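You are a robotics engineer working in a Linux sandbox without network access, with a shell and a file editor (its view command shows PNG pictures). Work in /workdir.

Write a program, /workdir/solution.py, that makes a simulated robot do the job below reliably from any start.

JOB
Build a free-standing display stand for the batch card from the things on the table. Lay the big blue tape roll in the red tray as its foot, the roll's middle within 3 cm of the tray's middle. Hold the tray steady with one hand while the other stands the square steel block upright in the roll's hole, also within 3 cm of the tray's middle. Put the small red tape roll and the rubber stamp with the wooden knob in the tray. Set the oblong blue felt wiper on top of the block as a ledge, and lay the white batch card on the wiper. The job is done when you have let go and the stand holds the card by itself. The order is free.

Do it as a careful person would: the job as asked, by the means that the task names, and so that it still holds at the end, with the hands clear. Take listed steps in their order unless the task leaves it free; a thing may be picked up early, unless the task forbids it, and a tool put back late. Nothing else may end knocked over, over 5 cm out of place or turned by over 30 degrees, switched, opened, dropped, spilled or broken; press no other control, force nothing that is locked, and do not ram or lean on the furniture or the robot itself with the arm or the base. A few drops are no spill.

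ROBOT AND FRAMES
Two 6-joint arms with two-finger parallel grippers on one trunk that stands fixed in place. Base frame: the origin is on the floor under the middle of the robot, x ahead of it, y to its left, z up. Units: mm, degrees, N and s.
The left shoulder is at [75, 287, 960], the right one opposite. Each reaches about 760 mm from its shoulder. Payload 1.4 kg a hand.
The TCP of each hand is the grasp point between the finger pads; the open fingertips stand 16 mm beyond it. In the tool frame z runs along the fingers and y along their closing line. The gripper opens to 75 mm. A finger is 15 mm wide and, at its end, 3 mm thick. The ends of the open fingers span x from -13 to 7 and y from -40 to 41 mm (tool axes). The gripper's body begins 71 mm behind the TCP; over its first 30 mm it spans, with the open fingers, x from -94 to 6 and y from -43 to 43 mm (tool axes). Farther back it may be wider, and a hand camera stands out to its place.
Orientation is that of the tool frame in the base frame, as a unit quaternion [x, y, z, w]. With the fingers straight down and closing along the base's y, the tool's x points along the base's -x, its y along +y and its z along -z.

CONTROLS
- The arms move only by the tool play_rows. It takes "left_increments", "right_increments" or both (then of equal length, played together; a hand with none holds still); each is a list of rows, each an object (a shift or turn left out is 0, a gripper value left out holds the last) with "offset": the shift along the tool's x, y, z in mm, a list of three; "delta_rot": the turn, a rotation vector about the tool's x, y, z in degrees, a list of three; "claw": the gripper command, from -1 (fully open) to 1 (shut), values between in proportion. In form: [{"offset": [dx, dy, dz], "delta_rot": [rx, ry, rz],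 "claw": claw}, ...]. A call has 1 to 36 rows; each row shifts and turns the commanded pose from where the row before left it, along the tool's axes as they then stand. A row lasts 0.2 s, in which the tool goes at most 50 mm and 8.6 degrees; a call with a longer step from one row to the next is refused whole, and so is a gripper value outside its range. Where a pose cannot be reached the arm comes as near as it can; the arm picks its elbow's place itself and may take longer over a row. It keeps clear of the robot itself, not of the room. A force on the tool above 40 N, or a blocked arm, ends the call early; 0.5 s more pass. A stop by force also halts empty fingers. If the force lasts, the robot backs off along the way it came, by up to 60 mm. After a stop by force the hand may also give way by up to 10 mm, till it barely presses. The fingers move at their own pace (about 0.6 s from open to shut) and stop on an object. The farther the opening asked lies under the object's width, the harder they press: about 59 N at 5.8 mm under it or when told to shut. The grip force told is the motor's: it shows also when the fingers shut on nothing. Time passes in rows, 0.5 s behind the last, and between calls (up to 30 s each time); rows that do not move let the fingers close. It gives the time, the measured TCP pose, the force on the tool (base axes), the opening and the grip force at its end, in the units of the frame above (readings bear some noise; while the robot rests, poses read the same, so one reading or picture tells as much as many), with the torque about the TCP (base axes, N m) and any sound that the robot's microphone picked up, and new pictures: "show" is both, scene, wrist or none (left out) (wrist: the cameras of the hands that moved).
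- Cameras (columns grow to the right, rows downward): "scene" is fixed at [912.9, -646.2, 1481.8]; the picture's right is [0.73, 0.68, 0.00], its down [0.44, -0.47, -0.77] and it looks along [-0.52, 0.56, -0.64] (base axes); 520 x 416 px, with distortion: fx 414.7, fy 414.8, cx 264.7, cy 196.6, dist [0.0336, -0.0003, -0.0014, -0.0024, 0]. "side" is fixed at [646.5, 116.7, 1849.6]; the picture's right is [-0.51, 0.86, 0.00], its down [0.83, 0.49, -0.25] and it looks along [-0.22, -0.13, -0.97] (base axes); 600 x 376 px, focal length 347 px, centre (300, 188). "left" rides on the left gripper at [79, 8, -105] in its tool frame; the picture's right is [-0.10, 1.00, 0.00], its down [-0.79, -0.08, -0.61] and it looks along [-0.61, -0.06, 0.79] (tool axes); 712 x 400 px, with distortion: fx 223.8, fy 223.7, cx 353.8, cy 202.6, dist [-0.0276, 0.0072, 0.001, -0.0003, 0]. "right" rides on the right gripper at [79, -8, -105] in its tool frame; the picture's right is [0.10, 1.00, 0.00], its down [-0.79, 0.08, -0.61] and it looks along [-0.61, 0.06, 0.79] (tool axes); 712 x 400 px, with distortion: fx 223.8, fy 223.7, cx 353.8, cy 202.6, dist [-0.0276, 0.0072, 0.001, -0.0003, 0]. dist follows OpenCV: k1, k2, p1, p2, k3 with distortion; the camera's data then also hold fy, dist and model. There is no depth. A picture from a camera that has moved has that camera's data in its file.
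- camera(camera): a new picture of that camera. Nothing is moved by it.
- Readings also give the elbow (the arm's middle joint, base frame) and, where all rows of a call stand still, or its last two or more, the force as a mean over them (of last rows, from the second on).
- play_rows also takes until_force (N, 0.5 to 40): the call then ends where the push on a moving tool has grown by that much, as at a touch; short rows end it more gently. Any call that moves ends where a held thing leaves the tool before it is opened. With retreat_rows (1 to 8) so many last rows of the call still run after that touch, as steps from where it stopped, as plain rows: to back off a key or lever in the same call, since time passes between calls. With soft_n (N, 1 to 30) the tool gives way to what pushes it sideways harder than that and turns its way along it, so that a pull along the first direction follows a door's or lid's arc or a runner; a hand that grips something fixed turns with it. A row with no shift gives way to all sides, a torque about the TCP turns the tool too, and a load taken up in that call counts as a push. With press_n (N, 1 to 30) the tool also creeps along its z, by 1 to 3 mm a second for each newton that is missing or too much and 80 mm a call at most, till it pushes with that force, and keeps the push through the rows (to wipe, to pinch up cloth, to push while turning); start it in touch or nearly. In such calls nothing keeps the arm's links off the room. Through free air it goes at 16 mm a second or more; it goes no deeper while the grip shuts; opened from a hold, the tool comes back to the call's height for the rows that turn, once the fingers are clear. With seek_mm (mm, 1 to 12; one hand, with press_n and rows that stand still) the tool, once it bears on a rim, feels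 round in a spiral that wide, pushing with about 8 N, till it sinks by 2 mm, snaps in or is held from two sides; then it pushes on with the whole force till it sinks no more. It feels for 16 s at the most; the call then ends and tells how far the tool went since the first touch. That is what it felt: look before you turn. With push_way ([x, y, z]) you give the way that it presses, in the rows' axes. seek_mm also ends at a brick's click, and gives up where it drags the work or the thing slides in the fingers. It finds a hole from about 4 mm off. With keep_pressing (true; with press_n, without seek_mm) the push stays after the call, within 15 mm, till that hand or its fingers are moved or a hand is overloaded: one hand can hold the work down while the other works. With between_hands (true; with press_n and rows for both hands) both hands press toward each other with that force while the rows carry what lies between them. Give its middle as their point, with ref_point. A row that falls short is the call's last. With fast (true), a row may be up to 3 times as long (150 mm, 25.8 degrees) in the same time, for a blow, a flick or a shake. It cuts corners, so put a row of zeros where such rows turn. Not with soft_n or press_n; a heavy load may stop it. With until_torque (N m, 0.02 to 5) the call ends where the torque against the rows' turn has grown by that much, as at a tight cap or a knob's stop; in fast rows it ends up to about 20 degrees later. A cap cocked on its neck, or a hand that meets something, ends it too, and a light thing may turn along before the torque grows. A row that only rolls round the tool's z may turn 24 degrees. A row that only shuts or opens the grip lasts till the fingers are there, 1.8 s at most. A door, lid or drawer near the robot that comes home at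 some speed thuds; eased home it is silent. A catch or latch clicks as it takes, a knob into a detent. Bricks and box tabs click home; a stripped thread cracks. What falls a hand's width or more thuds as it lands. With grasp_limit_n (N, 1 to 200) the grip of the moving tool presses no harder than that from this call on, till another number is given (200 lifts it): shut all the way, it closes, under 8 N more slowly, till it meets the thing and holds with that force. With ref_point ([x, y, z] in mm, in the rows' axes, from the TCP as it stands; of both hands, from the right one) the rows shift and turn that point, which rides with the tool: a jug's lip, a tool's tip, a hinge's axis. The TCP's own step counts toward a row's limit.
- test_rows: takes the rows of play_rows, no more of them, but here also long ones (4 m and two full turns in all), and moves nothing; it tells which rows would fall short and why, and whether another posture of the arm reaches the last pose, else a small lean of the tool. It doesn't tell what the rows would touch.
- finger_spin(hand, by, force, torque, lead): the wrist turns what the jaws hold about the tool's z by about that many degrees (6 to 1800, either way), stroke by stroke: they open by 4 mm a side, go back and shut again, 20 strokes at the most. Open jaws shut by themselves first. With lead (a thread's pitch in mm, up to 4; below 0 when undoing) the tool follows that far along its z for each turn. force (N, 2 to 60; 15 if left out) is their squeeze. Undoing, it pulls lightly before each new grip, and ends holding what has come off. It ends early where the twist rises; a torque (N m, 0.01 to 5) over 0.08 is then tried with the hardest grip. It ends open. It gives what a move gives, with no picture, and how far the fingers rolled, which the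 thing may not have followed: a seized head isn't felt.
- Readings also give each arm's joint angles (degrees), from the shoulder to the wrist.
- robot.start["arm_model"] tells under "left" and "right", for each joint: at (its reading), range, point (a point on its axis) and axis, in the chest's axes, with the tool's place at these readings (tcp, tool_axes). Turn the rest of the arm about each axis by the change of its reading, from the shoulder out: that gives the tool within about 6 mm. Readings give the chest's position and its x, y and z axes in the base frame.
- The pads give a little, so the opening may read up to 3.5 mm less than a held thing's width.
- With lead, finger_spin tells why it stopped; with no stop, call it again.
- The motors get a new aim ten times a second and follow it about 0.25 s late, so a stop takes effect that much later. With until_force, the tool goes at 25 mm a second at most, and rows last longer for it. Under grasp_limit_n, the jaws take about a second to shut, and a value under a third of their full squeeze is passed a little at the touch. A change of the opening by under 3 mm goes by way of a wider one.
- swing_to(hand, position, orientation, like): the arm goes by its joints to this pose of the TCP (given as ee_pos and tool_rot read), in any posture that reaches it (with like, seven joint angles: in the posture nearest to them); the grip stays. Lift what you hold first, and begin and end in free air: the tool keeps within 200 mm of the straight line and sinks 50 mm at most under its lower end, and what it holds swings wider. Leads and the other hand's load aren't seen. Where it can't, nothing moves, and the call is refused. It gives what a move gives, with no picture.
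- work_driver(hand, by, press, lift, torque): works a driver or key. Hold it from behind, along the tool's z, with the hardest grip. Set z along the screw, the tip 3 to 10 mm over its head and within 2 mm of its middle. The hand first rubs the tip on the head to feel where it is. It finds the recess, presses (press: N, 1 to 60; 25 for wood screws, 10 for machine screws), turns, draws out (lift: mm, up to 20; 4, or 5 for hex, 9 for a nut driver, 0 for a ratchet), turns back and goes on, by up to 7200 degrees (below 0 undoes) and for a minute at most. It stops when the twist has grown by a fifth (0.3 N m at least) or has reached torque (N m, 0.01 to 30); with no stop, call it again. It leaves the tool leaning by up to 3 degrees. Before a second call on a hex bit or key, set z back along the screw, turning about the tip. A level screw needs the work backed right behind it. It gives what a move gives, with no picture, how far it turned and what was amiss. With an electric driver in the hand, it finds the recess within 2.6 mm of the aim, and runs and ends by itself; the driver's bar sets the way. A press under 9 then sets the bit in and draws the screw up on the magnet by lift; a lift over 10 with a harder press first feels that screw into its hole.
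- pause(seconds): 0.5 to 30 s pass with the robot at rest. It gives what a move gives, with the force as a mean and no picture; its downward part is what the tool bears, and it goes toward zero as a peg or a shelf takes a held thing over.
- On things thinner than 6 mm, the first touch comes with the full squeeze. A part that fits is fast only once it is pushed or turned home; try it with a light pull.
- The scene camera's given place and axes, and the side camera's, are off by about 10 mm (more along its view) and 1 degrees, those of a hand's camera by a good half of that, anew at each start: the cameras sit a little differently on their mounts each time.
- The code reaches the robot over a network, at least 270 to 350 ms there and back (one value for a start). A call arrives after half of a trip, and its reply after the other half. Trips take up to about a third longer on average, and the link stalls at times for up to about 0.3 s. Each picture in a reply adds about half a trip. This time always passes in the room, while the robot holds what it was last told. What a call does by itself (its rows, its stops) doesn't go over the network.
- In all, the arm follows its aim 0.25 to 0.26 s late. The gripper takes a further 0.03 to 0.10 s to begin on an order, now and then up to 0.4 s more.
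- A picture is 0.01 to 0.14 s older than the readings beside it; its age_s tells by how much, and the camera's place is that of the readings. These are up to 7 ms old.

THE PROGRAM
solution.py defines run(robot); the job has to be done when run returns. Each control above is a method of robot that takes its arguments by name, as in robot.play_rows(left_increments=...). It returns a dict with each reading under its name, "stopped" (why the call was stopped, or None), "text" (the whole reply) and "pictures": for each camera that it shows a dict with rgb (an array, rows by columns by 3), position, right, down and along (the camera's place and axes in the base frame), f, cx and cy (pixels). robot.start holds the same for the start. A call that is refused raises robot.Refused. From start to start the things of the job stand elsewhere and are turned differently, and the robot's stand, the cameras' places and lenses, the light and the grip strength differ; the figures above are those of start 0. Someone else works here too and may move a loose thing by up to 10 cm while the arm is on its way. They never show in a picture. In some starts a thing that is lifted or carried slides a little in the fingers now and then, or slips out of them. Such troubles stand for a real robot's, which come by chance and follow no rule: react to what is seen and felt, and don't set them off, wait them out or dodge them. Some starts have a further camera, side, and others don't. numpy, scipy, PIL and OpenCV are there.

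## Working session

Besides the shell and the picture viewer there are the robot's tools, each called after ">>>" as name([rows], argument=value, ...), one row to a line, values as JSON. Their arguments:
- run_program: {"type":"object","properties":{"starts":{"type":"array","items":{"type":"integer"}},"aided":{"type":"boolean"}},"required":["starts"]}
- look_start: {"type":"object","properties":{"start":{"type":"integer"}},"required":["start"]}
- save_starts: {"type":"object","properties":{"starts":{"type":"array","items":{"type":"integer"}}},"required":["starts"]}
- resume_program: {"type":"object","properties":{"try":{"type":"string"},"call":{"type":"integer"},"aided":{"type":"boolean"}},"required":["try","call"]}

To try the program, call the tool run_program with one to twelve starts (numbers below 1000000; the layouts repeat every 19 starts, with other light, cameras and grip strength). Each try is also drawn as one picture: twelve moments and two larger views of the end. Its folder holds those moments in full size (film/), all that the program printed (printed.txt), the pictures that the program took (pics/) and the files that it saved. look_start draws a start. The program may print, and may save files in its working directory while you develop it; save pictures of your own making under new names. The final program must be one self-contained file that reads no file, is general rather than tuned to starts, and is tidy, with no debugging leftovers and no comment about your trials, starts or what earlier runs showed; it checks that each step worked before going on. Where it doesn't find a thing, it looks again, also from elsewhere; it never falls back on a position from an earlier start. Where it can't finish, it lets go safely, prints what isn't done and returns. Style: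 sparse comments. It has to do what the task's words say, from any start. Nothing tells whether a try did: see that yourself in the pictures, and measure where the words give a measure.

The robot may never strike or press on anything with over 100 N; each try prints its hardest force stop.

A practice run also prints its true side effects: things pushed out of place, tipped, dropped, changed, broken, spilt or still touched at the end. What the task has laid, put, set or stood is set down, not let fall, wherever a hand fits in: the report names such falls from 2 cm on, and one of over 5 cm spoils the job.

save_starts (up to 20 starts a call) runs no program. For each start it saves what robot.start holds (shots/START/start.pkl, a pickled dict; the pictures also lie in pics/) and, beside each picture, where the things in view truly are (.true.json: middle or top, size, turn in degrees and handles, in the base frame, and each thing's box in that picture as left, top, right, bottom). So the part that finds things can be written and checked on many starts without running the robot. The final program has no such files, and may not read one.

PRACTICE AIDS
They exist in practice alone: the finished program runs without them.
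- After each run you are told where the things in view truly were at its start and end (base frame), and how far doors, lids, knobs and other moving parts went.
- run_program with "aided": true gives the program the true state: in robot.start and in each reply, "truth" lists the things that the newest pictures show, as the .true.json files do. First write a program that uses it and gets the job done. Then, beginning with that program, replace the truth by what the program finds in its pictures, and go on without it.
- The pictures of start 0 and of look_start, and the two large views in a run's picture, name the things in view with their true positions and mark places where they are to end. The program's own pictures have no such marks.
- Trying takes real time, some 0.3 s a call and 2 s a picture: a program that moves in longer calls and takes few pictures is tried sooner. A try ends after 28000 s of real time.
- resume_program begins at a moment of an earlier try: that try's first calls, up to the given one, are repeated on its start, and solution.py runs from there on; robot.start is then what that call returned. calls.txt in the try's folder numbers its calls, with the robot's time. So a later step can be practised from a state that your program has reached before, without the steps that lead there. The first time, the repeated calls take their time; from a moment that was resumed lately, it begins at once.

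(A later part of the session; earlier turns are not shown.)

```bash
cd /workdir && cat src/e_job.py
```

```text
# The job.

PARK = (260, 400, 1010, 0, 10)
SURVEY = ((400, 170, 1000, -15, 10), (460, 330, 985, 0, 12), (400, 470, 990, 5, 10))
DETOUR = 20
MOST_ATTEMPTS = 10


def station(hand, x, y, z, yaw, tilt):
    return pinch(x, y * SIDE[hand], z, yaw * SIDE[hand], tilt, 0)


class Job:
    def __init__(self, robot):
        self.robot = robot
        self.world = World(robot.start)
        self.arms = {hand: Arm(robot, self.world, hand) for hand in SIDE}
        for hand, arm in self.arms.items():
            arm.partner = self.arms[OTHER[hand]]
        self.fixed = [camera for camera in robot.start['pictures'] if camera not in SIDE]
        self.origin, self.dropped, self.surveys, self.searches = {}, set(), 0, 0

    def look(self, *cameras):
        self.world.look({camera: self.robot.camera(camera=camera)['pictures'][camera] for camera in cameras})
        return self.world.views

    def sees(self, name):
        return any(seen == name for seen, _ in self.world.seen)

    def confirm(self, name, *cameras):
        self.look(*cameras)
        if name and not self.sees(name):
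            missed = self.world.missed
            self.look(*(camera for camera in (*self.fixed, *SIDE) if camera not in cameras))
            if not self.sees(name) and name in missed | self.world.missed:
                raise Trouble(f'the {name} is not seen where it was')

    def travel(self, hand, tool, gap=None, retreat=False):
        arm = self.arms[hand]
        arm.through(Planner(self.world, hand).route(arm.aim, tool, gap, retreat), 22 if arm.held else 40, gap=gap)

    def park(self, hand):
        if apart(self.world.frame(hand), station(hand, *PARK))[0] > 60:
            self.travel(hand, station(hand, *PARK), retreat=True)

    def inspect(self, frame):
        views = []
        for hand in SIDE:
            cost, tool = Planner(self.world, hand).lookout(frame)
            if cost < DETOUR:
                self.travel(hand, tool, OPEN)
                views += self.look(hand)
                self.park(hand)
        return views

    def survey(self):
        """Looks over the bench, from other places each time, and finds what is not where it was."""
        world, views = self.world, []
        sidestep = 45 * np.array([np.sin(-2 * self.surveys), np.sin(-self.surveys), 0, 0, 0])
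        self.surveys += 1
        for hand in SIDE:
            for spot in SURVEY:
                self.travel(hand, station(hand, *spot + sidestep), OPEN)
                views += self.look(hand)
            self.park(hand)
        views += self.look(*self.fixed)
        covered = {HANDLING[name].support for name in ('wiper', 'card') if self.in_place(name) and self.sees(name)}
        hunches = {name: world.find(name, views) for name in THINGS if name not in covered}
        for name, hunch in hunches.items():
            if name not in world.value and 'machine' in world.value:
                views += self.inspect(hunch)
                world.find(name, views, CONVINCING)
        if 'card' in world.value and 'card' not in world.fallen and not self.in_place('card'):
            world.lay('tub', world.frame('card') @ shift(z=-SHAPES['tub'].height), 0)

    def close_in(self, hand, name, target, across, upward, watchers=()):
        """Moves and looks until the tool is at target(), which goes with the named thing."""
        for _ in range(5):
            aimed = target()
            self.arms[hand].move(aimed)
            self.confirm(name, hand, *watchers)
            miss = norm((self.world.frame(hand) - target())[:3, 3] / [across, across, upward])
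            if miss < 1 and apart(self.world.frame(hand), target())[1] < across:
                return
            if apart(aimed, target())[0] > 15:
                raise Trouble(f'the {name} has moved')
        if miss > 2:
            raise Trouble(f'the {hand} hand does not get to its place')

    def grasp(self, hand, name, grip):
        world, arm, handling = self.world, self.arms[hand], HANDLING[name]
        planned = world.frame(name) @ grip
        self.travel(hand, backed(planned, 70, name), handling.opening)
        self.confirm(name, hand)
        distance, angle = apart(planned, world.frame(name) @ grip)
        if distance > 20 or angle > 10:
            raise Trouble(f'the {name} has moved')
        arm.around = name
        for distance, tolerance in ((32, 4), (0, 2.5)):
            self.close_in(hand, name, lambda: backed(world.frame(name) @ grip, distance, name), tolerance, tolerance)
        arm.set_gap(0, handling.force)
        if not handling.width[0] < world.gap[hand] < handling.width[1]:
            raise Trouble(f'the fingers missed the {name}')
        arm.held = name

    def let_go(self, hand):
        arm = self.arms[hand]
        arm.set_gap(HANDLING[arm.around].opening)
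        arm.move(backed(arm.tool(), 65, arm.around), 12)
        arm.around = None

    def pick(self, hand, name, before, after):
        world, arm = self.world, self.arms[hand]
        self.grasp(hand, name, before)
        world.put(name, inv(after), 3 * IN_HAND, hand)
        self.origin[name] = world.frame(name)
        arm.lift()
        self.look(hand)

    def set_down(self, hand, name, support):
        world, arm = self.world, self.arms[hand]
        place = Planner(world, hand).place(name, support)
        watchers = [OTHER[hand]] if name == 'card' else []

        def above(height):
            return shift(z=height) @ world.frame(support) @ place @ inv(world.value[name])

        self.travel(hand, above(48))
        self.confirm(support, hand, *watchers)
        for height, across, upward in ((36, 4, 10), (8, 2.8, 7)):
            self.close_in(hand, support, lambda: above(height), across, upward, watchers)
        arm.lower(above(0))
        if (world.frame(hand) - above(0))[2, 3] > 12:
            raise Trouble(f'the {name} does not go down to its place')
        world.lay(name, world.frame(support) @ place, 3)
        self.dropped.discard(name)
        self.let_go(hand)
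        self.confirm(name, *self.fixed, hand, *watchers)

    def put_back(self, hand):
        arm, name = self.arms[hand], self.arms[hand].held
        tool = self.origin[name] @ inv(self.world.value[name])
        arm.lift()
        self.travel(hand, shift(z=40) @ tool, retreat=True)
        arm.move(shift(z=10) @ tool)
        arm.lower(tool)
        self.world.forget(name)
        self.let_go(hand)

    def plan(self, name, support):
        """The cheapest way: cost, hand, its grip before and after shutting, and the other hand's part."""
        world, plans = self.world, []
        parked = {hand: joints_for(hand, station(hand, *PARK)) for hand in SIDE}
        for hand in SIDE:
            cost, before, after, end = Planner(world, hand, [parked[OTHER[hand]]]).transfer(name, support)
            busy = world.joints_for(hand, np.array([world.frame(name) @ before, end, shift(z=60) @ end]))
            helper, extra, part = Planner(world, OTHER[hand], [parked[hand], *busy]), 0, None
            if support == 'blue roll':
                extra, part = helper.tray_grip()
            if support == 'wiper':
                extra, part = helper.lookout(world.frame(support))
            plans.append((cost + extra, hand, before, after, part))
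        return min(plans, key=lambda plan: plan[0])

    def transfer(self, name, support):
        cost, hand, before, after, part = self.plan(name, support)
        if cost >= IMPOSSIBLE:
            print(f'There is no way to take the {name}.')
            return False
        other = OTHER[hand]
        self.park(other)
        if support == 'blue roll':
            self.park(hand)
            self.grasp(other, 'tray', part)
            self.world.loosen('tray', 2 * ON_TABLE)
        if support == 'wiper':
            self.park(hand)
            self.travel(other, part, OPEN)
            self.confirm(support, other)
        self.pick(hand, name, before, after)
        self.set_down(hand, name, support)
        if support == 'blue roll':
            self.let_go(other)
        return True

    def lies_on(self, upper, name):
        world = self.world
        if upper in self.dropped and upper in world.value:
            return world.distance(apply(world.frame(upper), SHAPES[upper].spheres[:, :3]), [name]).min() < 12
        return HANDLING[upper].support == name and self.in_place(upper)

    def uncover(self, name):
        return all(self.uncover(upper) and self.transfer(upper, None)
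                   for upper in STEPS[STEPS.index(name) + 1:] if self.lies_on(upper, name))

    def bring(self, name):
        support = HANDLING[name].support
        if self.uncover(name):
            cost = self.plan(name, support)[0]
            if cost > DETOUR and cost > DETOUR + self.plan(name, None)[0]:
                self.transfer(name, None)
            self.transfer(name, support)

    def free(self, hand):
        arm = self.arms[hand]
        if arm.around and arm.held in (None, 'tray'):
            self.let_go(hand)
        elif arm.slipped():
            self.world.forget(arm.held)
            self.dropped.add(arm.held)
            arm.held, arm.around, self.world.load[hand] = None, None, 0.0
        elif arm.held:
            self.put_back(hand)
        self.park(hand)

    def free_hands(self):
        first, second = sorted(SIDE, key=lambda hand: {None: 0, 'tray': 2}.get(self.arms[hand].around, 1))
        with contextlib.suppress(Trouble):
            self.free(first)
        self.free(second)
        self.free(first)

    def in_place(self, name):
        world, handling = self.world, HANDLING[name]
        if name in self.dropped or not {name, handling.support, 'tray'} <= world.value.keys() or world.parent[name]:
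            return False
        frame = inv(world.frame(handling.support)) @ world.frame(name)
        if frame[2, 2] < 0.99 or abs(frame[2, 3] - handling.level) > 8:
            return False
        if name in ('red roll', 'stamp'):
            return world.in_tray(world.frame(name)[:3, 3]).all()
        return norm(frame[:2, 3]) < 17

    def unfinished(self):
        return [name for name in STEPS if not self.in_place(name)]

    def build(self):
        self.survey()
        missing = [name for name in THINGS if name not in self.world.value]
        self.searches = self.searches + 1 if missing else 0
        if missing and (self.searches < 3 or 'tray' in missing):
            raise Trouble('not found: ' + ', '.join(missing))
        for name in STEPS:
            unfinished = self.unfinished()
            if name in unfinished and name not in missing and HANDLING[name].support not in unfinished:
                self.bring(name)
        self.free_hands()
        self.look(*self.fixed, *SIDE)
        if self.unfinished() or not self.sees('card'):
            raise Trouble('not in place: ' + ', '.join(self.unfinished() or ['card']))

    def run(self):
        world = self.world
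        world.look(self.robot.start['pictures'])
        for name in THINGS[:5]:
            world.find(name, [view for view in world.views if view.camera in self.fixed])
        for attempt in range(MOST_ATTEMPTS + 3):
            try:
                if attempt:
                    self.free_hands()
                if attempt >= MOST_ATTEMPTS:
                    break
                self.build()
                print('The stand holds the card.')
                return
            except (Trouble, self.robot.Refused) as trouble:
                print('Trouble:', trouble)
        print('Not done:', ', '.join(self.unfinished() or ['card']))


def run(robot):
    Job(robot).run()
```

```bash
cd /workdir && cat src/d_plan.py src/c_arm.py
```

```text
# Choosing grips, places and ways.

class Handling:
    def __init__(self, support, level, width, opening, weight, force=200):
        self.support, self.level, self.width = support, level, width
        self.opening, self.weight, self.force = opening, weight, force


HANDLING = {
    'blue roll': Handling('tray', TRAY_FLOOR, (12, 24), 48, 1.3),
    'block': Handling('blue roll', 0, (36, 43), OPEN, 11.2),
    'red roll': Handling('tray', TRAY_FLOOR, (57, 65), OPEN, 0.4, 30),
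    'stamp': Handling('tray', TRAY_FLOOR, (26, 35), OPEN, 0.5, 30),
    'wiper': Handling('block', 91, (19, 28), 60, 0.6),
    'card': Handling('wiper', 42, (0.6, 9), 27, 0.1, 15),
    'tray': Handling(None, 0, (0.6, 9), 36, 0, 30),
}
STEPS = ('blue roll', 'block', 'red roll', 'stamp', 'wiper', 'card')
TILTS = np.r_[-10, 0, 10, 20:50:5, 48, 51, 55:80:5]
IMPOSSIBLE = 100


def pinch(x, y, z, yaw, tilt, bite):
    """Fingers closing level on a point, which lies `bite` beyond the TCP."""
    return shift(x, y, z) @ turn(z=yaw) @ turn(y=180 - tilt) @ shift(z=-bite)


def grips(name):
    """Tool poses in the thing's frame before and after shutting, and their cost."""
    if name == 'card':
        side, slant, dip, roll = grid([-1, 1], np.arange(-50, 51, 10), [15, 19, 24], [-90, 90])
        corner = turn(z=180 + 31 * side) @ shift(66 - np.abs(slant) / 8, 0, 0.8) @ turn(z=180 + slant)
        return (shift(z=2) @ corner @ turn(y=90 + dip) @ turn(z=roll), corner @ turn(y=90) @ turn(z=roll),
                (slant / 50)**2 + (dip - 15) / 10)
    side, bite, lower, tilt = grid(
        [-47, 47] if name == 'blue roll' else [0],
        {'blue roll': [3], 'red roll': [8], 'stamp': [2], 'wiper': [4], 'block': [0, 8]}[name],
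        [0, 13, 26] if name == 'block' else [0],
        {'block': np.r_[-90:-10:10, TILTS], 'stamp': np.r_[-130:131:10]}.get(name, TILTS))
    height = {'blue roll': 19.5, 'red roll': np.interp(tilt, [30, 55], [14.5, 20]), 'stamp': 62, 'wiper': 32,
              'block': np.interp(tilt, [55, 75], [70, 76])}[name]
    tools = pinch(0, side, height - lower, 0, tilt, bite)
    return tools, tools, ((tilt - 20) / 40)**2 + 2 * (bite > bite.min()) + lower / 3


def symmetries(name):
    turns = turn(z=np.arange(0, 360, {'wiper': 180, 'card': 180, 'block': 90}.get(name, 10)))
    if name in ('block', 'blue roll', 'red roll'):
        return np.vstack([turns, shift(z=SHAPES[name].height) @ turn(x=180) @ turns])
    return turns


def backed(tool, distance, name):
    """The tool drawn back from a grip: along the fingers, and upward unless they lie around the card."""
    result = tool.copy()
    result[..., :3, 3] += distance * unit([0, 0, name != 'card'] - tool[..., :3, 2])
    return result


def penalty(share):
    """The cost of having only this share of the wanted margin."""
    return 4 * np.clip(1 - share, 0, 5)**2 + 30 * np.clip(0.3 - share, 0, 2) + IMPOSSIBLE * (share < -0.1)


class Planner:
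    def __init__(self, world, hand, other_joints=()):
        self.world, self.hand = world, hand
        self.held = [name for name in world.solids() if world.parent[name] == hand]
        other = OTHER[hand]
        self.other = np.vstack([group[::1 + len(group) // 10] for q in list(other_joints) or [world.joints[other]]
                                for group in world.spheres(other, world.links(other, q))])

    def strain(self, tools):
        q = self.world.joints_for(self.hand, tools)
        margin = np.minimum(q - JOINT_LOW, JOINT_HIGH - q) / [25, 20, 33, 10, 20, 15]
        return (([14, 3, 14, 3, 3, 3] * np.maximum(1 - margin, 0)**2 + IMPOSSIBLE * (margin < 0)).sum(-1)
                + (q / 90)**2 @ [1, 0, 0, 0, 0.5, 0.3])

    def crowding(self, q, gap, target=None, room=1.0):
        """The cost of what the arm, and what it holds, come near at these joint positions."""
        world, frames = self.world, self.world.links(self.hand, q)
        groups = world.spheres(self.hand, frames, gap)
        fingers, body = np.concatenate(groups[:2], -2), np.concatenate(groups[2:], -2)
        names = set(world.solids()) - set(self.held)
        checks = [(fingers, names - {target}, 10, 7), (body, names, 18, 0)]
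        checks += [(placed(shift(z=12 * (room == 1)) @ frames[6] @ world.value[name], SHAPES[name].spheres), names, 10, 0)
                   for name in self.held]
        cost = 0
        for spheres, obstacles, margin, allowance in checks:
            centres, radii = spheres[..., :3], spheres[..., 3]
            cost += penalty((world.distance(centres, obstacles) - radii).min(-1) / (margin * room))
            cost += penalty((centres[..., 2] - radii - TABLE + allowance).min(-1) / (margin * room))
            few = spheres[..., ::3 if spheres is not body else 1, :]
            gaps = (cdist(few[..., :3].reshape(-1, 3), self.other[:, :3]) - self.other[:, 3]).min(1)
            cost += penalty((gaps.reshape(few.shape[:-1]) - few[..., 3] - 24).min(-1) / 40)
        return cost

    def access(self, tools, name):
        world, opening = self.world, HANDLING[name].opening if name else OPEN
        between = apply(tools, np.linspace([0, -opening / 2, 12], [0, opening / 2, 12], 16))
        pinches_more = world.distance(between, set(world.solids()) - {name, 'tub'}).min(-1) < 2
        return IMPOSSIBLE * pinches_more + sum(
            weight * self.crowding(world.joints_for(self.hand, backed(tools, distance, name)), opening, name)
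            for distance, weight in ((0, 1), (25, 0.6), (60, 0.4)))

    def reach(self, tools, name):
        return (self.strain(tools) + np.minimum(self.strain(shift(z=40) @ tools), 12)
                + self.strain(backed(tools, 50, name)) / 2)

    def best(self, tools, cost, name):
        """The number and the cost of the best of these tool poses."""
        bound = cost + self.reach(tools, name)
        order = np.argsort(bound)[:6000]
        choice, least = order[0], IMPOSSIBLE
        for batch in np.array_split(order, len(order) // 300 + 1):
            if bound[batch[0]] < least:
                total = bound[batch] + self.access(tools[batch], name)
                if total.min() < least:
                    choice, least = batch[total.argmin()], total.min()
        return choice, least

    def places(self, name, support):
        """Where the thing may go, in its support's frame (with none: aside on the bench), and each place's cost."""
        world, others = self.world, set(self.world.solids()) - {name}
        spots, cost, rests = np.zeros((1, 3)), np.zeros(1), [np.eye(4)]
        if support is None:
            spots = np.stack(grid(world.frame('tray')[0, 3] + [-30, 10, 50], np.arange(-450, 451, 30), [TABLE]), 1)
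            spots = spots[~world.in_tray(spots)]
            cost = penalty((world.distance(spots + [0, 0, 25], others) - 55) / 40)
            cost += norm(spots - world.frame(name)[:3, 3], axis=1) / 300
            if name in ('block', 'stamp'):
                rests.extend(SHAPES[name].resting(90, 0) @ turn(z=[0, 90, 180, 270]))
        elif name == 'blue roll':
            spots = np.stack(grid([-6, 0, 6], [-6, 0, 6], [0]), 1)
            cost = norm(spots, axis=1) / 5
        elif support == 'tray':
            spots = np.stack(grid(np.arange(-120, 121, 12), np.arange(-52, 53, 13), [0]), 1)
            room = world.distance(apply(world.frame('tray'), spots + [0, 0, 15]), others) - 34
            keep = np.argsort(-room)[:50]
            spots, cost = spots[keep], penalty(room[keep] / 14)
        spots = spots + [0, 0, HANDLING[name].level if support else 0]
        spot, yaw, rest = grid(range(len(spots)), range(0, 360, 10 if len(spots) > 9 else 5), range(len(rests)))
        places = shift(*spots[spot].T) @ turn(z=yaw) @ np.array(rests)[rest]
        # What lies with its top toward the robot can be stood up next.
        return places, cost[spot] + (rest > 0) * (25 + 15 * places[:, 0, 2])

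    def transfer(self, name, support):
        """The best grip for taking the thing and setting it down: cost, tool before and after shutting, at the end."""
        before, after, cost = grips(name)
        takes = symmetries(name) @ before[:, None]
        tools = self.world.frame(name) @ takes
        cost = cost[:, None] + self.reach(tools, name)
        within = cost < IMPOSSIBLE
        if within.any():
            cost[within] += self.access(tools[within], name)
        places, place_cost = self.places(name, support)
        easiest = np.argsort(cost.min(1))[:48]
        ends = (self.world.frame(support) @ places @ after[easiest, None]).reshape(-1, 4, 4)
        choice, least = self.best(ends, (cost.min(1)[easiest, None] + place_cost).ravel(), name)
        grip = easiest[choice // len(places)]
        take = takes[grip, cost[grip].argmin()]
        # Only the stamp's knob is round, so its turn in the hand matters.
        return least, take, take if name == 'stamp' else after[grip], ends[choice]

    def place(self, name, support):
        places, cost = self.places(name, support)
        choice, least = self.best(self.world.frame(support) @ places @ inv(self.world.value[name]), cost, name)
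        if least >= IMPOSSIBLE:
            raise Trouble(f'there is no way to set the {name} down')
        return places[choice]

    def tray_grip(self):
        spots = [(x, 98 * s, 0) for s in (-1, 1) for x in range(-120, 121, 30)]
        spots += [(163 * s, y, 90) for s in (-1, 1) for y in range(-60, 61, 30)]
        spot, flip, tilt = grid(np.arange(len(spots)), [0, 180], TILTS)
        x, y, yaw = np.array(spots)[spot].T
        tools = pinch(x, y, 38, yaw + flip, tilt, 4)
        choice, least = self.best(self.world.frame('tray') @ tools, ((tilt - 20) / 40)**2, 'tray')
        return least, tools[choice]

    def lookout(self, frame):
        yaw, tilt, distance = grid(np.arange(-90, 91, 10), [35, 45, 55, 65], [175, 205])
        tools = pinch(*frame[:3, 3] + [0, 0, 50], yaw, tilt, distance) @ shift(-26)
        choice, least = self.best(tools, np.abs(tilt - 55) / 10 + distance / 60, None)
        return least, tools[choice]

    def route(self, start, tool, gap, retreat=False):
        """Joint positions that lead to a tool pose, rising and drawing in as far as the things between need."""
        end = np.clip(self.world.joints_for(self.hand, tool), JOINT_LOW, JOINT_HIGH)
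        rises = [a * np.array([0, -1, 0, 1, 0, 0]) + b * np.array([0, -0.8, 1, -0.2, 0, 0])
                 for a, b in zip((0, 2.5, 5, 8, 12, 18, 26, 0, 5, 10, 16), (0, 0, 0, 0, 0, 0, 0, 12, 12, 15, 30))]
        routes = np.clip([[start, start + a, end + b, end] for a in rises for b in rises], JOINT_LOW, JOINT_HIGH - 2)
        paths = np.concatenate([np.linspace(routes[:, k], routes[:, k + 1], count, axis=1)
                                for k, count in enumerate((4, 28, 4))], 1)
        points = links(self.hand, paths)[6][..., :3, 3]
        lengths = norm(np.diff(points, axis=1), axis=2)
        crowding = self.crowding(paths, gap, room=3)
        if self.held:
            crowding += (points[..., 2] - TABLE) / 100
        cost = (lengths * (1 + crowding[:, 1:] + crowding[:, :-1])).sum(1) + 100 * crowding.max(1)
        best = cost.argmin()
        if crowding[best].max() >= IMPOSSIBLE > crowding[best, 0] and not retreat:
            raise Trouble(f'the {self.hand} hand has no free way')
        return np.vstack([routes[best, 1:3], end])


# Moving an arm.

OPEN = 75.0
HEAVY = 5.0
FRICTION = np.array([0.18, 0, 0.34, 0.3, 0.3, 0.28])


class Trouble(Exception):
    """A step did not go as planned."""


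class Arm:
    """Steers one arm by its joints, leading them by their friction and by their sag under a load."""

    def __init__(self, robot, world, hand):
        self.robot, self.world, self.hand = robot, world, hand
        self.command, self.command_known = read_pose(robot.start, hand), True
        self.posture = list(robot.start[hand + '_joint angles'])
        self.held = self.around = self.partner = None
        self.settle()

    def settle(self):
        self.aim, self.heading, self.bias = self.world.joints[self.hand], np.zeros(6), np.zeros(6)

    def tool(self):
        return self.world.links(self.hand, self.aim)[6]

    def slipped(self):
        return self.held and self.world.gap[self.hand] < HANDLING[self.held].width[0] / 2

    def check(self, reply):
        self.world.sense(reply)
        self.posture = list(reply[self.hand + '_joint angles'])
        if reply['stopped'] or 'out of reach' in reply['text']:
            for arm in (self, self.partner):
                arm.command, arm.command_known = read_pose(reply, arm.hand), False
                arm.settle()
            raise Trouble(reply['stopped'] or f'the {self.hand} hand has fallen short')
        if self.slipped():
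            self.settle()
            raise Trouble(f'the {self.held} has left the fingers')

    def play(self, rows, **options):
        for first in range(0, len(rows), 36):
            self.check(self.robot.play_rows(**{self.hand + '_increments': rows[first:first + 36]}, **options))

    def glide(self, commands, gap=None):
        rows = []
        for command in commands:
            offset, rotation = step_between(self.command, command)
            count = int(max(norm(offset) / 48, norm(rotation) / 8.4)) + 1
            for _ in range(count):
                rows.append({'offset': (offset / count).tolist(), 'delta_rot': (rotation / count).tolist()})
                self.command = self.command @ pose(np.r_[rotation, offset] / count)
        if gap:
            rows[0]['claw'] = 1 - 2 * gap / OPEN
        self.play(rows + [{}] * (4 if gap else 1))

    def swing(self, command):
        try:
            reply = self.robot.swing_to(hand=self.hand, position=command[:3, 3].tolist(), like=self.posture,
                                        orientation=Rotation.from_matrix(command[:3, :3]).as_quat().tolist())
        except self.robot.Refused:
            return self.glide([command])
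        self.command, self.command_known = command, True
        self.check(reply)

    def command_for(self, q, load):
        give = sag(self.hand, q)
        friction = FRICTION + np.abs(give) * [0, 2.2 + 0.1 * load, 0.05 * load, 0, 0, 0]
        q = q + self.heading * friction + self.bias - load * give
        return links(self.hand, np.clip(q, JOINT_LOW - [0, 0, 5, 0, 0, 0], JOINT_HIGH))[6]

    def follow(self, path, load=None, gap=None, touching=False):
        before = self.world.load[self.hand]
        load = before if load is None else load
        commands = []
        for k, q in enumerate(path):
            travel = q - self.aim
            self.heading = np.clip(self.heading + travel / 0.12, -1, 1)
            memory = 60 if load > HEAVY else 8
            self.bias *= 1 - 1 / (len(path) - k) if load < before else np.exp(-np.abs(travel) / memory)
            commands.append(self.command_for(q, before + (load - before) * (k + 1) / len(path)))
            self.aim = q
        self.world.load[self.hand] = load
        if max(before, load) > HEAVY:
            # Rows count an arm that hangs far under its command as blocked; short swings do not.
            for command in commands[::-3][::-1]:
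                self.swing(command)
        else:
            self.glide(commands, gap)
            if not self.command_known:
                self.swing(commands[-1])
        if not touching:
            self.bias += 0.65 * (self.aim - self.world.joints[self.hand])
            self.aim = self.world.joints[self.hand]

    def through(self, corners, speed=35, **options):
        """Goes smoothly through joint positions, at so many mm a row."""
        corners = np.vstack([self.aim, corners])
        tools = links(self.hand, corners)[6]
        distance, angle = apart(tools[:-1], tools[1:])
        marks = np.r_[0, np.cumsum(np.maximum(distance, 6 * angle) + 1e-6)]
        count = int(1.5 * marks[-1] / speed) + 3
        eased = marks[-1] * (1 - np.cos(np.linspace(0, np.pi, count + 1)[1:])) / 2
        self.follow(np.array([np.interp(eased, marks, joint) for joint in corners.T]).T, **options)

    def move(self, tool, speed=15, **options):
        """Goes straight to a true pose of the tool."""
        offset, rotation = step_between(self.tool(), tool)
        corners = self.world.joints_for(self.hand, self.tool() @ pose(np.linspace(0, np.r_[rotation, offset], 6)[1:]))
        self.through(np.clip(corners, JOINT_LOW, JOINT_HIGH), speed, **options)

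    def bear(self, load):
        count = int(abs(load - self.world.load[self.hand])) + 1
        self.follow([self.aim] * count, load=load, touching=True)

    def lift(self):
        self.bear(HANDLING[self.held].weight)
        self.move(shift(z=35) @ self.tool(), 10)

    def lower(self, tool):
        self.move(shift(z=-1) @ tool, 5, touching=True)
        self.bear(0.0)

    def set_gap(self, gap, force=200):
        self.held = None
        self.play([{'claw': 1 - 2 * gap / OPEN}, {}, {}], grasp_limit_n=force)
```

```bash
cd /workdir && cat src/a_geometry.py
```

```text
"""Builds the display stand for the batch card. Units: mm, degrees, N."""
import contextlib
import itertools

import cv2
import numpy as np
from numpy.linalg import inv, norm, solve
from scipy.linalg import eigvalsh
from scipy.spatial import ConvexHull
from scipy.spatial.distance import cdist
from scipy.spatial.transform import Rotation

DEG = np.pi / 180
TABLE = 780.0
TRAY_FLOOR = 4.0
SIDE = {'left': 1, 'right': -1}
OTHER = {'left': 'right', 'right': 'left'}


# Poses are 4 x 4 matrices, or stacks of them.

def pose(twist):
    twist = np.asarray(twist, float)
    frame = np.zeros(twist.shape[:-1] + (4, 4))
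    rotation = Rotation.from_rotvec(twist[..., :3].reshape(-1, 3) * DEG).as_matrix()
    frame[..., :3, :3] = rotation.reshape(twist.shape[:-1] + (3, 3))
    frame[..., :3, 3] = twist[..., 3:]
    frame[..., 3, 3] = 1
    return frame


def shift(x=0, y=0, z=0):
    return pose(np.stack(np.broadcast_arrays(0, 0, 0, x, y, z), -1))


def turn(x=0, y=0, z=0):
    return pose(np.stack(np.broadcast_arrays(x, y, z, 0, 0, 0), -1))


def nudged(frame, twist):
    origin = frame[:3, 3]
    return shift(*origin) @ pose(twist) @ shift(*-origin) @ frame


def apply(frame, points):
    return points @ np.swapaxes(frame[..., :3, :3], -1, -2) + frame[..., None, :3, 3]


def step_between(a, b):
    step = inv(a) @ b
    return step[..., :3, 3], Rotation.from_matrix(step[..., :3, :3]).as_rotvec() / DEG


def apart(a, b):
    return tuple(norm(part, axis=-1) for part in step_between(a, b))


def unit(vectors):
    return vectors / (norm(vectors, axis=-1, keepdims=True) + 1e-12)


def grid(*axes):
    return [axis.ravel() for axis in np.meshgrid(*axes, indexing='ij')]


# The robot.

JOINT_AXES = (2, 1, 1, 1, 2, 0)
JOINT_LOW = np.array([-80, -60, 22, -88, -88, -118])
JOINT_HIGH = np.array([80, 115, 170, 88, 88, 118])
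STIFFNESS = np.array([80, 80, 80, 10, 10, 10]) * 1000 * DEG
FINGER_OUTLINES = (
    [[9.6, -60.7, -66.1], [10.4, -59.8, -55.2], [9.5, -43.5, -13.7], [7.5, -40.1, 16],
     [6.7, -37.5, 16], [-6.9, -37.5, 14.3], [-53.6, -39, -45.6]],
    [[-41.5, 38.4, -33.6], [-7.7, 37.4, 12.9], [6.7, 37.5, 16], [7.5, 40.1, 16],
     [9.3, 44.1, -13.8], [9.3, 59.6, -50.8], [7.8, 60.6, -73.4]])


def read_pose(reply, hand):
    frame = shift(*reply[hand + '_ee_pos'])
    frame[:3, :3] = Rotation.from_quat(reply[hand + '_tool_rot']).as_matrix()
    return frame


def read_joints(reply, hand):
    q, s = reply[hand + '_joint angles'], SIDE[hand]
    return np.array([-s * q[0], q[1], q[3], q[4], s * (q[5] - 90), -s * q[6]])


def links(hand, q):
    """The frames of the six joints, then the tool's."""
    q = np.moveaxis(np.asarray(q, float), -1, 0)
    steps = [shift(60, 300 * SIDE[hand], 960) @ turn(z=q[0]), shift(20) @ turn(y=q[1]),
             shift(z=264) @ turn(y=q[2] - 90), shift(245, 0, 60) @ turn(y=q[3]),
             shift(74) @ turn(z=q[4]), turn(x=q[5]), turn(y=90) @ shift(44, 0, 166.3)]
    return list(itertools.accumulate(steps, np.matmul))


def joints_for(hand, tool):
    """Joint angles for tool poses. Out of reach, the elbow comes out under its limit."""
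    rotation = tool[..., :3, :3]
    wrist = tool[..., :3, 3] - rotation @ [44, 0, 166.3] - [60, 300 * SIDE[hand], 960]
    yaw = np.arctan2(wrist[..., 1], wrist[..., 0])
    out = np.stack([np.cos(yaw), np.sin(yaw), 0 * yaw], -1)
    across = np.einsum('...i,...ij->...j', np.cross([0, 0, 1], out), rotation)
    pitch = np.arctan2(-rotation[..., 2, 2], (out * rotation[..., 2]).sum(-1))
    swing = np.arcsin(np.clip(across[..., 2], -1, 1))
    roll = np.arctan2(across[..., 0], across[..., 1])
    ahead = np.hypot(wrist[..., 0], wrist[..., 1]) - 20 - 74 * np.cos(pitch)
    above = wrist[..., 2] + 74 * np.sin(pitch)
    upper, fore = 264, np.hypot(245, 60)
    bend = np.arccos(np.clip((ahead**2 + above**2 - upper**2 - fore**2) / (2 * upper * fore), -1, 1))
    shoulder = np.arctan2(ahead, above) - np.arctan2(fore * np.sin(bend), upper + fore * np.cos(bend))
    elbow = bend + np.arctan2(60, 245)
    return np.stack([yaw, shoulder, elbow, pitch - shoulder - elbow + np.pi / 2, swing, roll], -1) / DEG


def joint_twists(frames, point):
    axes = np.stack([f[..., :3, k] for f, k in zip(frames, JOINT_AXES)], -2)
    levers = np.stack([point - f[..., :3, 3] for f in frames[:6]], -2)
    return np.concatenate([axes, np.cross(axes, levers) * DEG], -1)


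def sag(hand, q):
    """How far the joints give for each newton that hangs in the hand."""
    frames = links(hand, q)
    return -joint_twists(frames, frames[-1][..., :3, 3])[..., 5] / DEG / STIFFNESS


def beads(start, end, count, radius):
    return np.c_[np.linspace(start, end, count), np.full(count, radius)]


def arm_pieces(hand, gap):
    """The arm as groups of spheres (x, y, z, radius), each with its link's number."""
    pieces = []
    for s in (-1, 1):
        rows = [beads([8, s * (gap / 2 + 21), -52], [8, s * (gap / 2 + 21), -70], 2, 2)]
        for z in (14.5, 8, 1, -7, -15, -27, -41, -58):
            r = np.interp(z, [-55, -14, 16], [11.5, 3, 1.5])
            y = s * (gap / 2 + r)
            rows.append(beads([8 - r, y, z], [r - 7 - 0.76 * (14.5 - z), y, z], 3, r))
        pieces.append((6, np.vstack(rows)))
    return pieces + [
        (6, np.vstack([beads([-7, y, -86], [-79, y, -86], 4, 15) for y in (-30, -10, 10, 30)])),
        (6, np.vstack([beads([20, 0, -112], [56, 0, -112], 3, 10), [82, 8 * SIDE[hand], -109, 19]])),
        (6, beads([-44, 0, -130], [-44, 0, -166], 2, 45)),
        (3, beads([0, 0, 0], [74, 0, 55], 3, 42)),
        (2, beads([-15, 0, 40], [245, 0, 60], 6, 42)),
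        (1, beads([0, 0, 60], [0, 0, 264], 4, 48))]


def placed(frame, spheres):
    centres = apply(frame, spheres[:, :3])
    return np.concatenate([centres, np.broadcast_to(spheres[:, 3:], centres.shape[:-1] + (1,))], -1)


# The things.

class Part:
    """An upright prism with rounded corners and rims; with a wall it is hollow."""

    def __init__(self, length, width, low, high, corner=0, rims=(0, 0), wall=0, at=(0, 0), coloured=True):
        self.half = np.array([length, width, high - low]) / 2
        self.middle = np.array([*at, (low + high) / 2])
        self.corner, self.wall, self.coloured = corner, wall, coloured
        rings = [(corner - r + r * np.cos(a), s * (self.half[2] - r + r * np.sin(a)))
                 for s, r in zip((-1, 1), rims) for a in np.linspace(0, np.pi / 2, 5 if r > 8 else 3)]
        points = [[sx * (self.half[0] - corner + r * np.cos(a)), sy * (self.half[1] - corner + r * np.sin(a)), z]
                  for sx in (-1, 1) for sy in (-1, 1) for r, z in rings
                  for a in np.linspace(0, np.pi / 2, 3 + int(corner / 6))]
        self.hull = ConvexHull(np.unique(np.round(points, 6), axis=0) + self.middle)
        self.planes = np.unique(self.hull.equations.round(4), axis=0)

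    def distance(self, points):
        x, y, z = np.moveaxis(np.abs(points - self.middle) - self.half, -1, 0)
        flat = self.outside(x + self.corner, y + self.corner) - self.corner
        if self.wall:
            flat = np.abs(flat + self.wall / 2) - self.wall / 2
        return self.outside(flat, z)

    @staticmethod
    def outside(a, b):
        return np.sqrt(np.maximum(a, 0)**2 + np.maximum(b, 0)**2) + np.minimum(np.maximum(a, b), 0)

    def hides(self, eye, points):
        rays = points - eye
        slope = rays @ self.planes[:, :3].T + 1e-9
        crossing = -(self.planes[:, :3] @ eye + self.planes[:, 3] + 0.4) / slope
        enter = np.where(slope < 0, crossing, 0).max(1)
        leave = np.where(slope > 0, crossing, 1).min(1)
        hidden = enter < leave
        if self.wall:
            hidden &= (leave < 1) | (self.distance(eye + rays * enter[:, None]) < 0.5)
        return hidden

    def edges(self, spacing):
        """Rows of point, step along the edge, and the planes of the two faces that meet there."""
        rows, planes = [], self.hull.equations
        for i, (corners, neighbours) in enumerate(zip(self.hull.simplices, self.hull.neighbors)):
            for k, j in enumerate(neighbours):
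                if j > i and planes[i, :3] @ planes[j, :3] < 0.9999:
                    a, b = self.hull.points[np.delete(corners, k)]
                    if (b - a) @ np.cross(planes[i, :3], planes[j, :3]) < 0:
                        a, b = b, a
                    rows += edge_rows(a, b, spacing, np.r_[planes[i], planes[j]])
        return rows


def edge_rows(a, b, spacing, faces):
    count = max(1, round(norm(b - a) / spacing))
    return [np.r_[a + (b - a) * (k + 0.5) / count, (b - a) / count, faces] for k in range(count)]


def marking(line):
    line = np.asarray(line, float)
    return [row for a, b in zip(line, line[1:]) for row in edge_rows(a, b, 4, [0, 0, 0, 1, 0, 0, 0, -1])]


def core(radius, height):
    angles = np.linspace(2 * np.pi, 0, 49)
    return marking(np.c_[radius * np.cos(angles), radius * np.sin(angles), np.full(49, height)])


class Shape:
    def __init__(self, colour, parts, yaws=(0,), markings=(), spacing=4):
        self.colour, self.parts, self.yaws = colour, parts, yaws
        self.edges = np.array([row for p in parts if p.coloured for row in p.edges(spacing)] + list(markings))
        self.height = self.edges[:, 2].max()
        self.corners = np.array([point for p in parts for point in p.hull.points])
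        points = np.array([row[:3] for p in parts for row in p.edges(spacing)]).reshape(-1, 3)
        points = points[np.argsort(-norm(points - [0, 0, self.height / 2], axis=1))]
        points = points[np.unique(np.floor(points / 14), axis=0, return_index=True)[1]]
        self.spheres = np.c_[points, np.ones(len(points))]

    def resting(self, lean, level, spin=0):
        """The pose with the middle over the origin and the lowest point at that level."""
        frame = turn(x=lean) @ turn(z=spin) @ shift(z=-self.height / 2)
        return shift(z=level - apply(frame, self.corners)[:, 2].min()) @ frame

    def outline(self, eyes, stride=1):
        """For each eye (in the shape's frame): its number, and the edge rows that it sees as outline."""
        edges = self.edges[::stride]
        first = eyes @ edges[:, 6:9].T + edges[:, 9] > 0
        second = eyes @ edges[:, 10:13].T + edges[:, 13] > 0
        eye, row = np.nonzero(first | second if self.colour == 'steel' else first != second)
        return eye, edges[row, :3], edges[row, 3:6] * np.where(first[eye, row], 1, -1)[:, None], edges[row, 6:9].any(1)


def fixture(x0, x1, y0, y1, low, high):
    return Part(x1 - x0, y1 - y0, low, high, at=((x0 + x1) / 2, (y0 + y1) / 2), coloured=False)


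def finger_shape(hand):
    lines = [np.array(line)[::SIDE[hand]] * [1, SIDE[hand], 1] for line in FINGER_OUTLINES]
    return Shape('dark', [], markings=[row for line in lines for row in marking(line[::-1])])


SHAPES = {
    'tray': Shape('red', [Part(330, 200, 0, 50, 5, wall=4)], range(0, 180, 4), spacing=8),
    'blue roll': Shape('blue', [Part(112, 112, 0, 25, 56, wall=18)], markings=core(41, 25)),
    'red roll': Shape('red', [Part(62, 62, 0, 19, 31, wall=13)], markings=core(20.5, 19)),
    'wiper': Shape('blue', [Part(100, 50, 9, 14, 3, (0, 2.5)), Part(78, 24, 13, 42, 5, (0, 4.5)),
                             Part(98, 48, 0, 9, coloured=False)], range(0, 180, 10)),
    'stamp': Shape('wood', [Part(62, 32, 6, 17, 3, (0, 2.5)), Part(15, 15, 16, 50, 7.5),
                            Part(21, 21, 37, 55, 10.5, (10, 0)), Part(32, 32, 46, 78, 16, (16, 16)),
                            Part(60, 30, 0, 6, coloured=False)], range(0, 180, 15)),
    # The machine on the bench is placed by its green button.
    'machine': Shape('green', [Part(22, 22, 48, 53, 11), fixture(-42, 35, -165, 85, 0, 44),
                               fixture(-45, 200, 193, 257, 75, 115), fixture(-20, 45, 650, 728, 55, 125),
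                               fixture(42, 200, 613, 725, 0, 190), fixture(90, 300, -245, 1200, 0, 120),
                               fixture(-305, -105, -600, -277, 0, 85), fixture(-60, 300, -600, -245, 0, 250)]),
    'card': Shape('white', [Part(127, 76, 0, 1.6)], range(0, 180, 6)),
    'block': Shape('steel', [Part(40, 40, 0, 91)], range(0, 90, 15)),
    'tub': Shape(None, [Part(86, 86, 0, 30, 43)]),
    'left fingers': finger_shape('left'),
    'right fingers': finger_shape('right'),
}
THINGS = ('tray', 'blue roll', 'red roll', 'wiper', 'stamp', 'machine', 'card', 'block')
```

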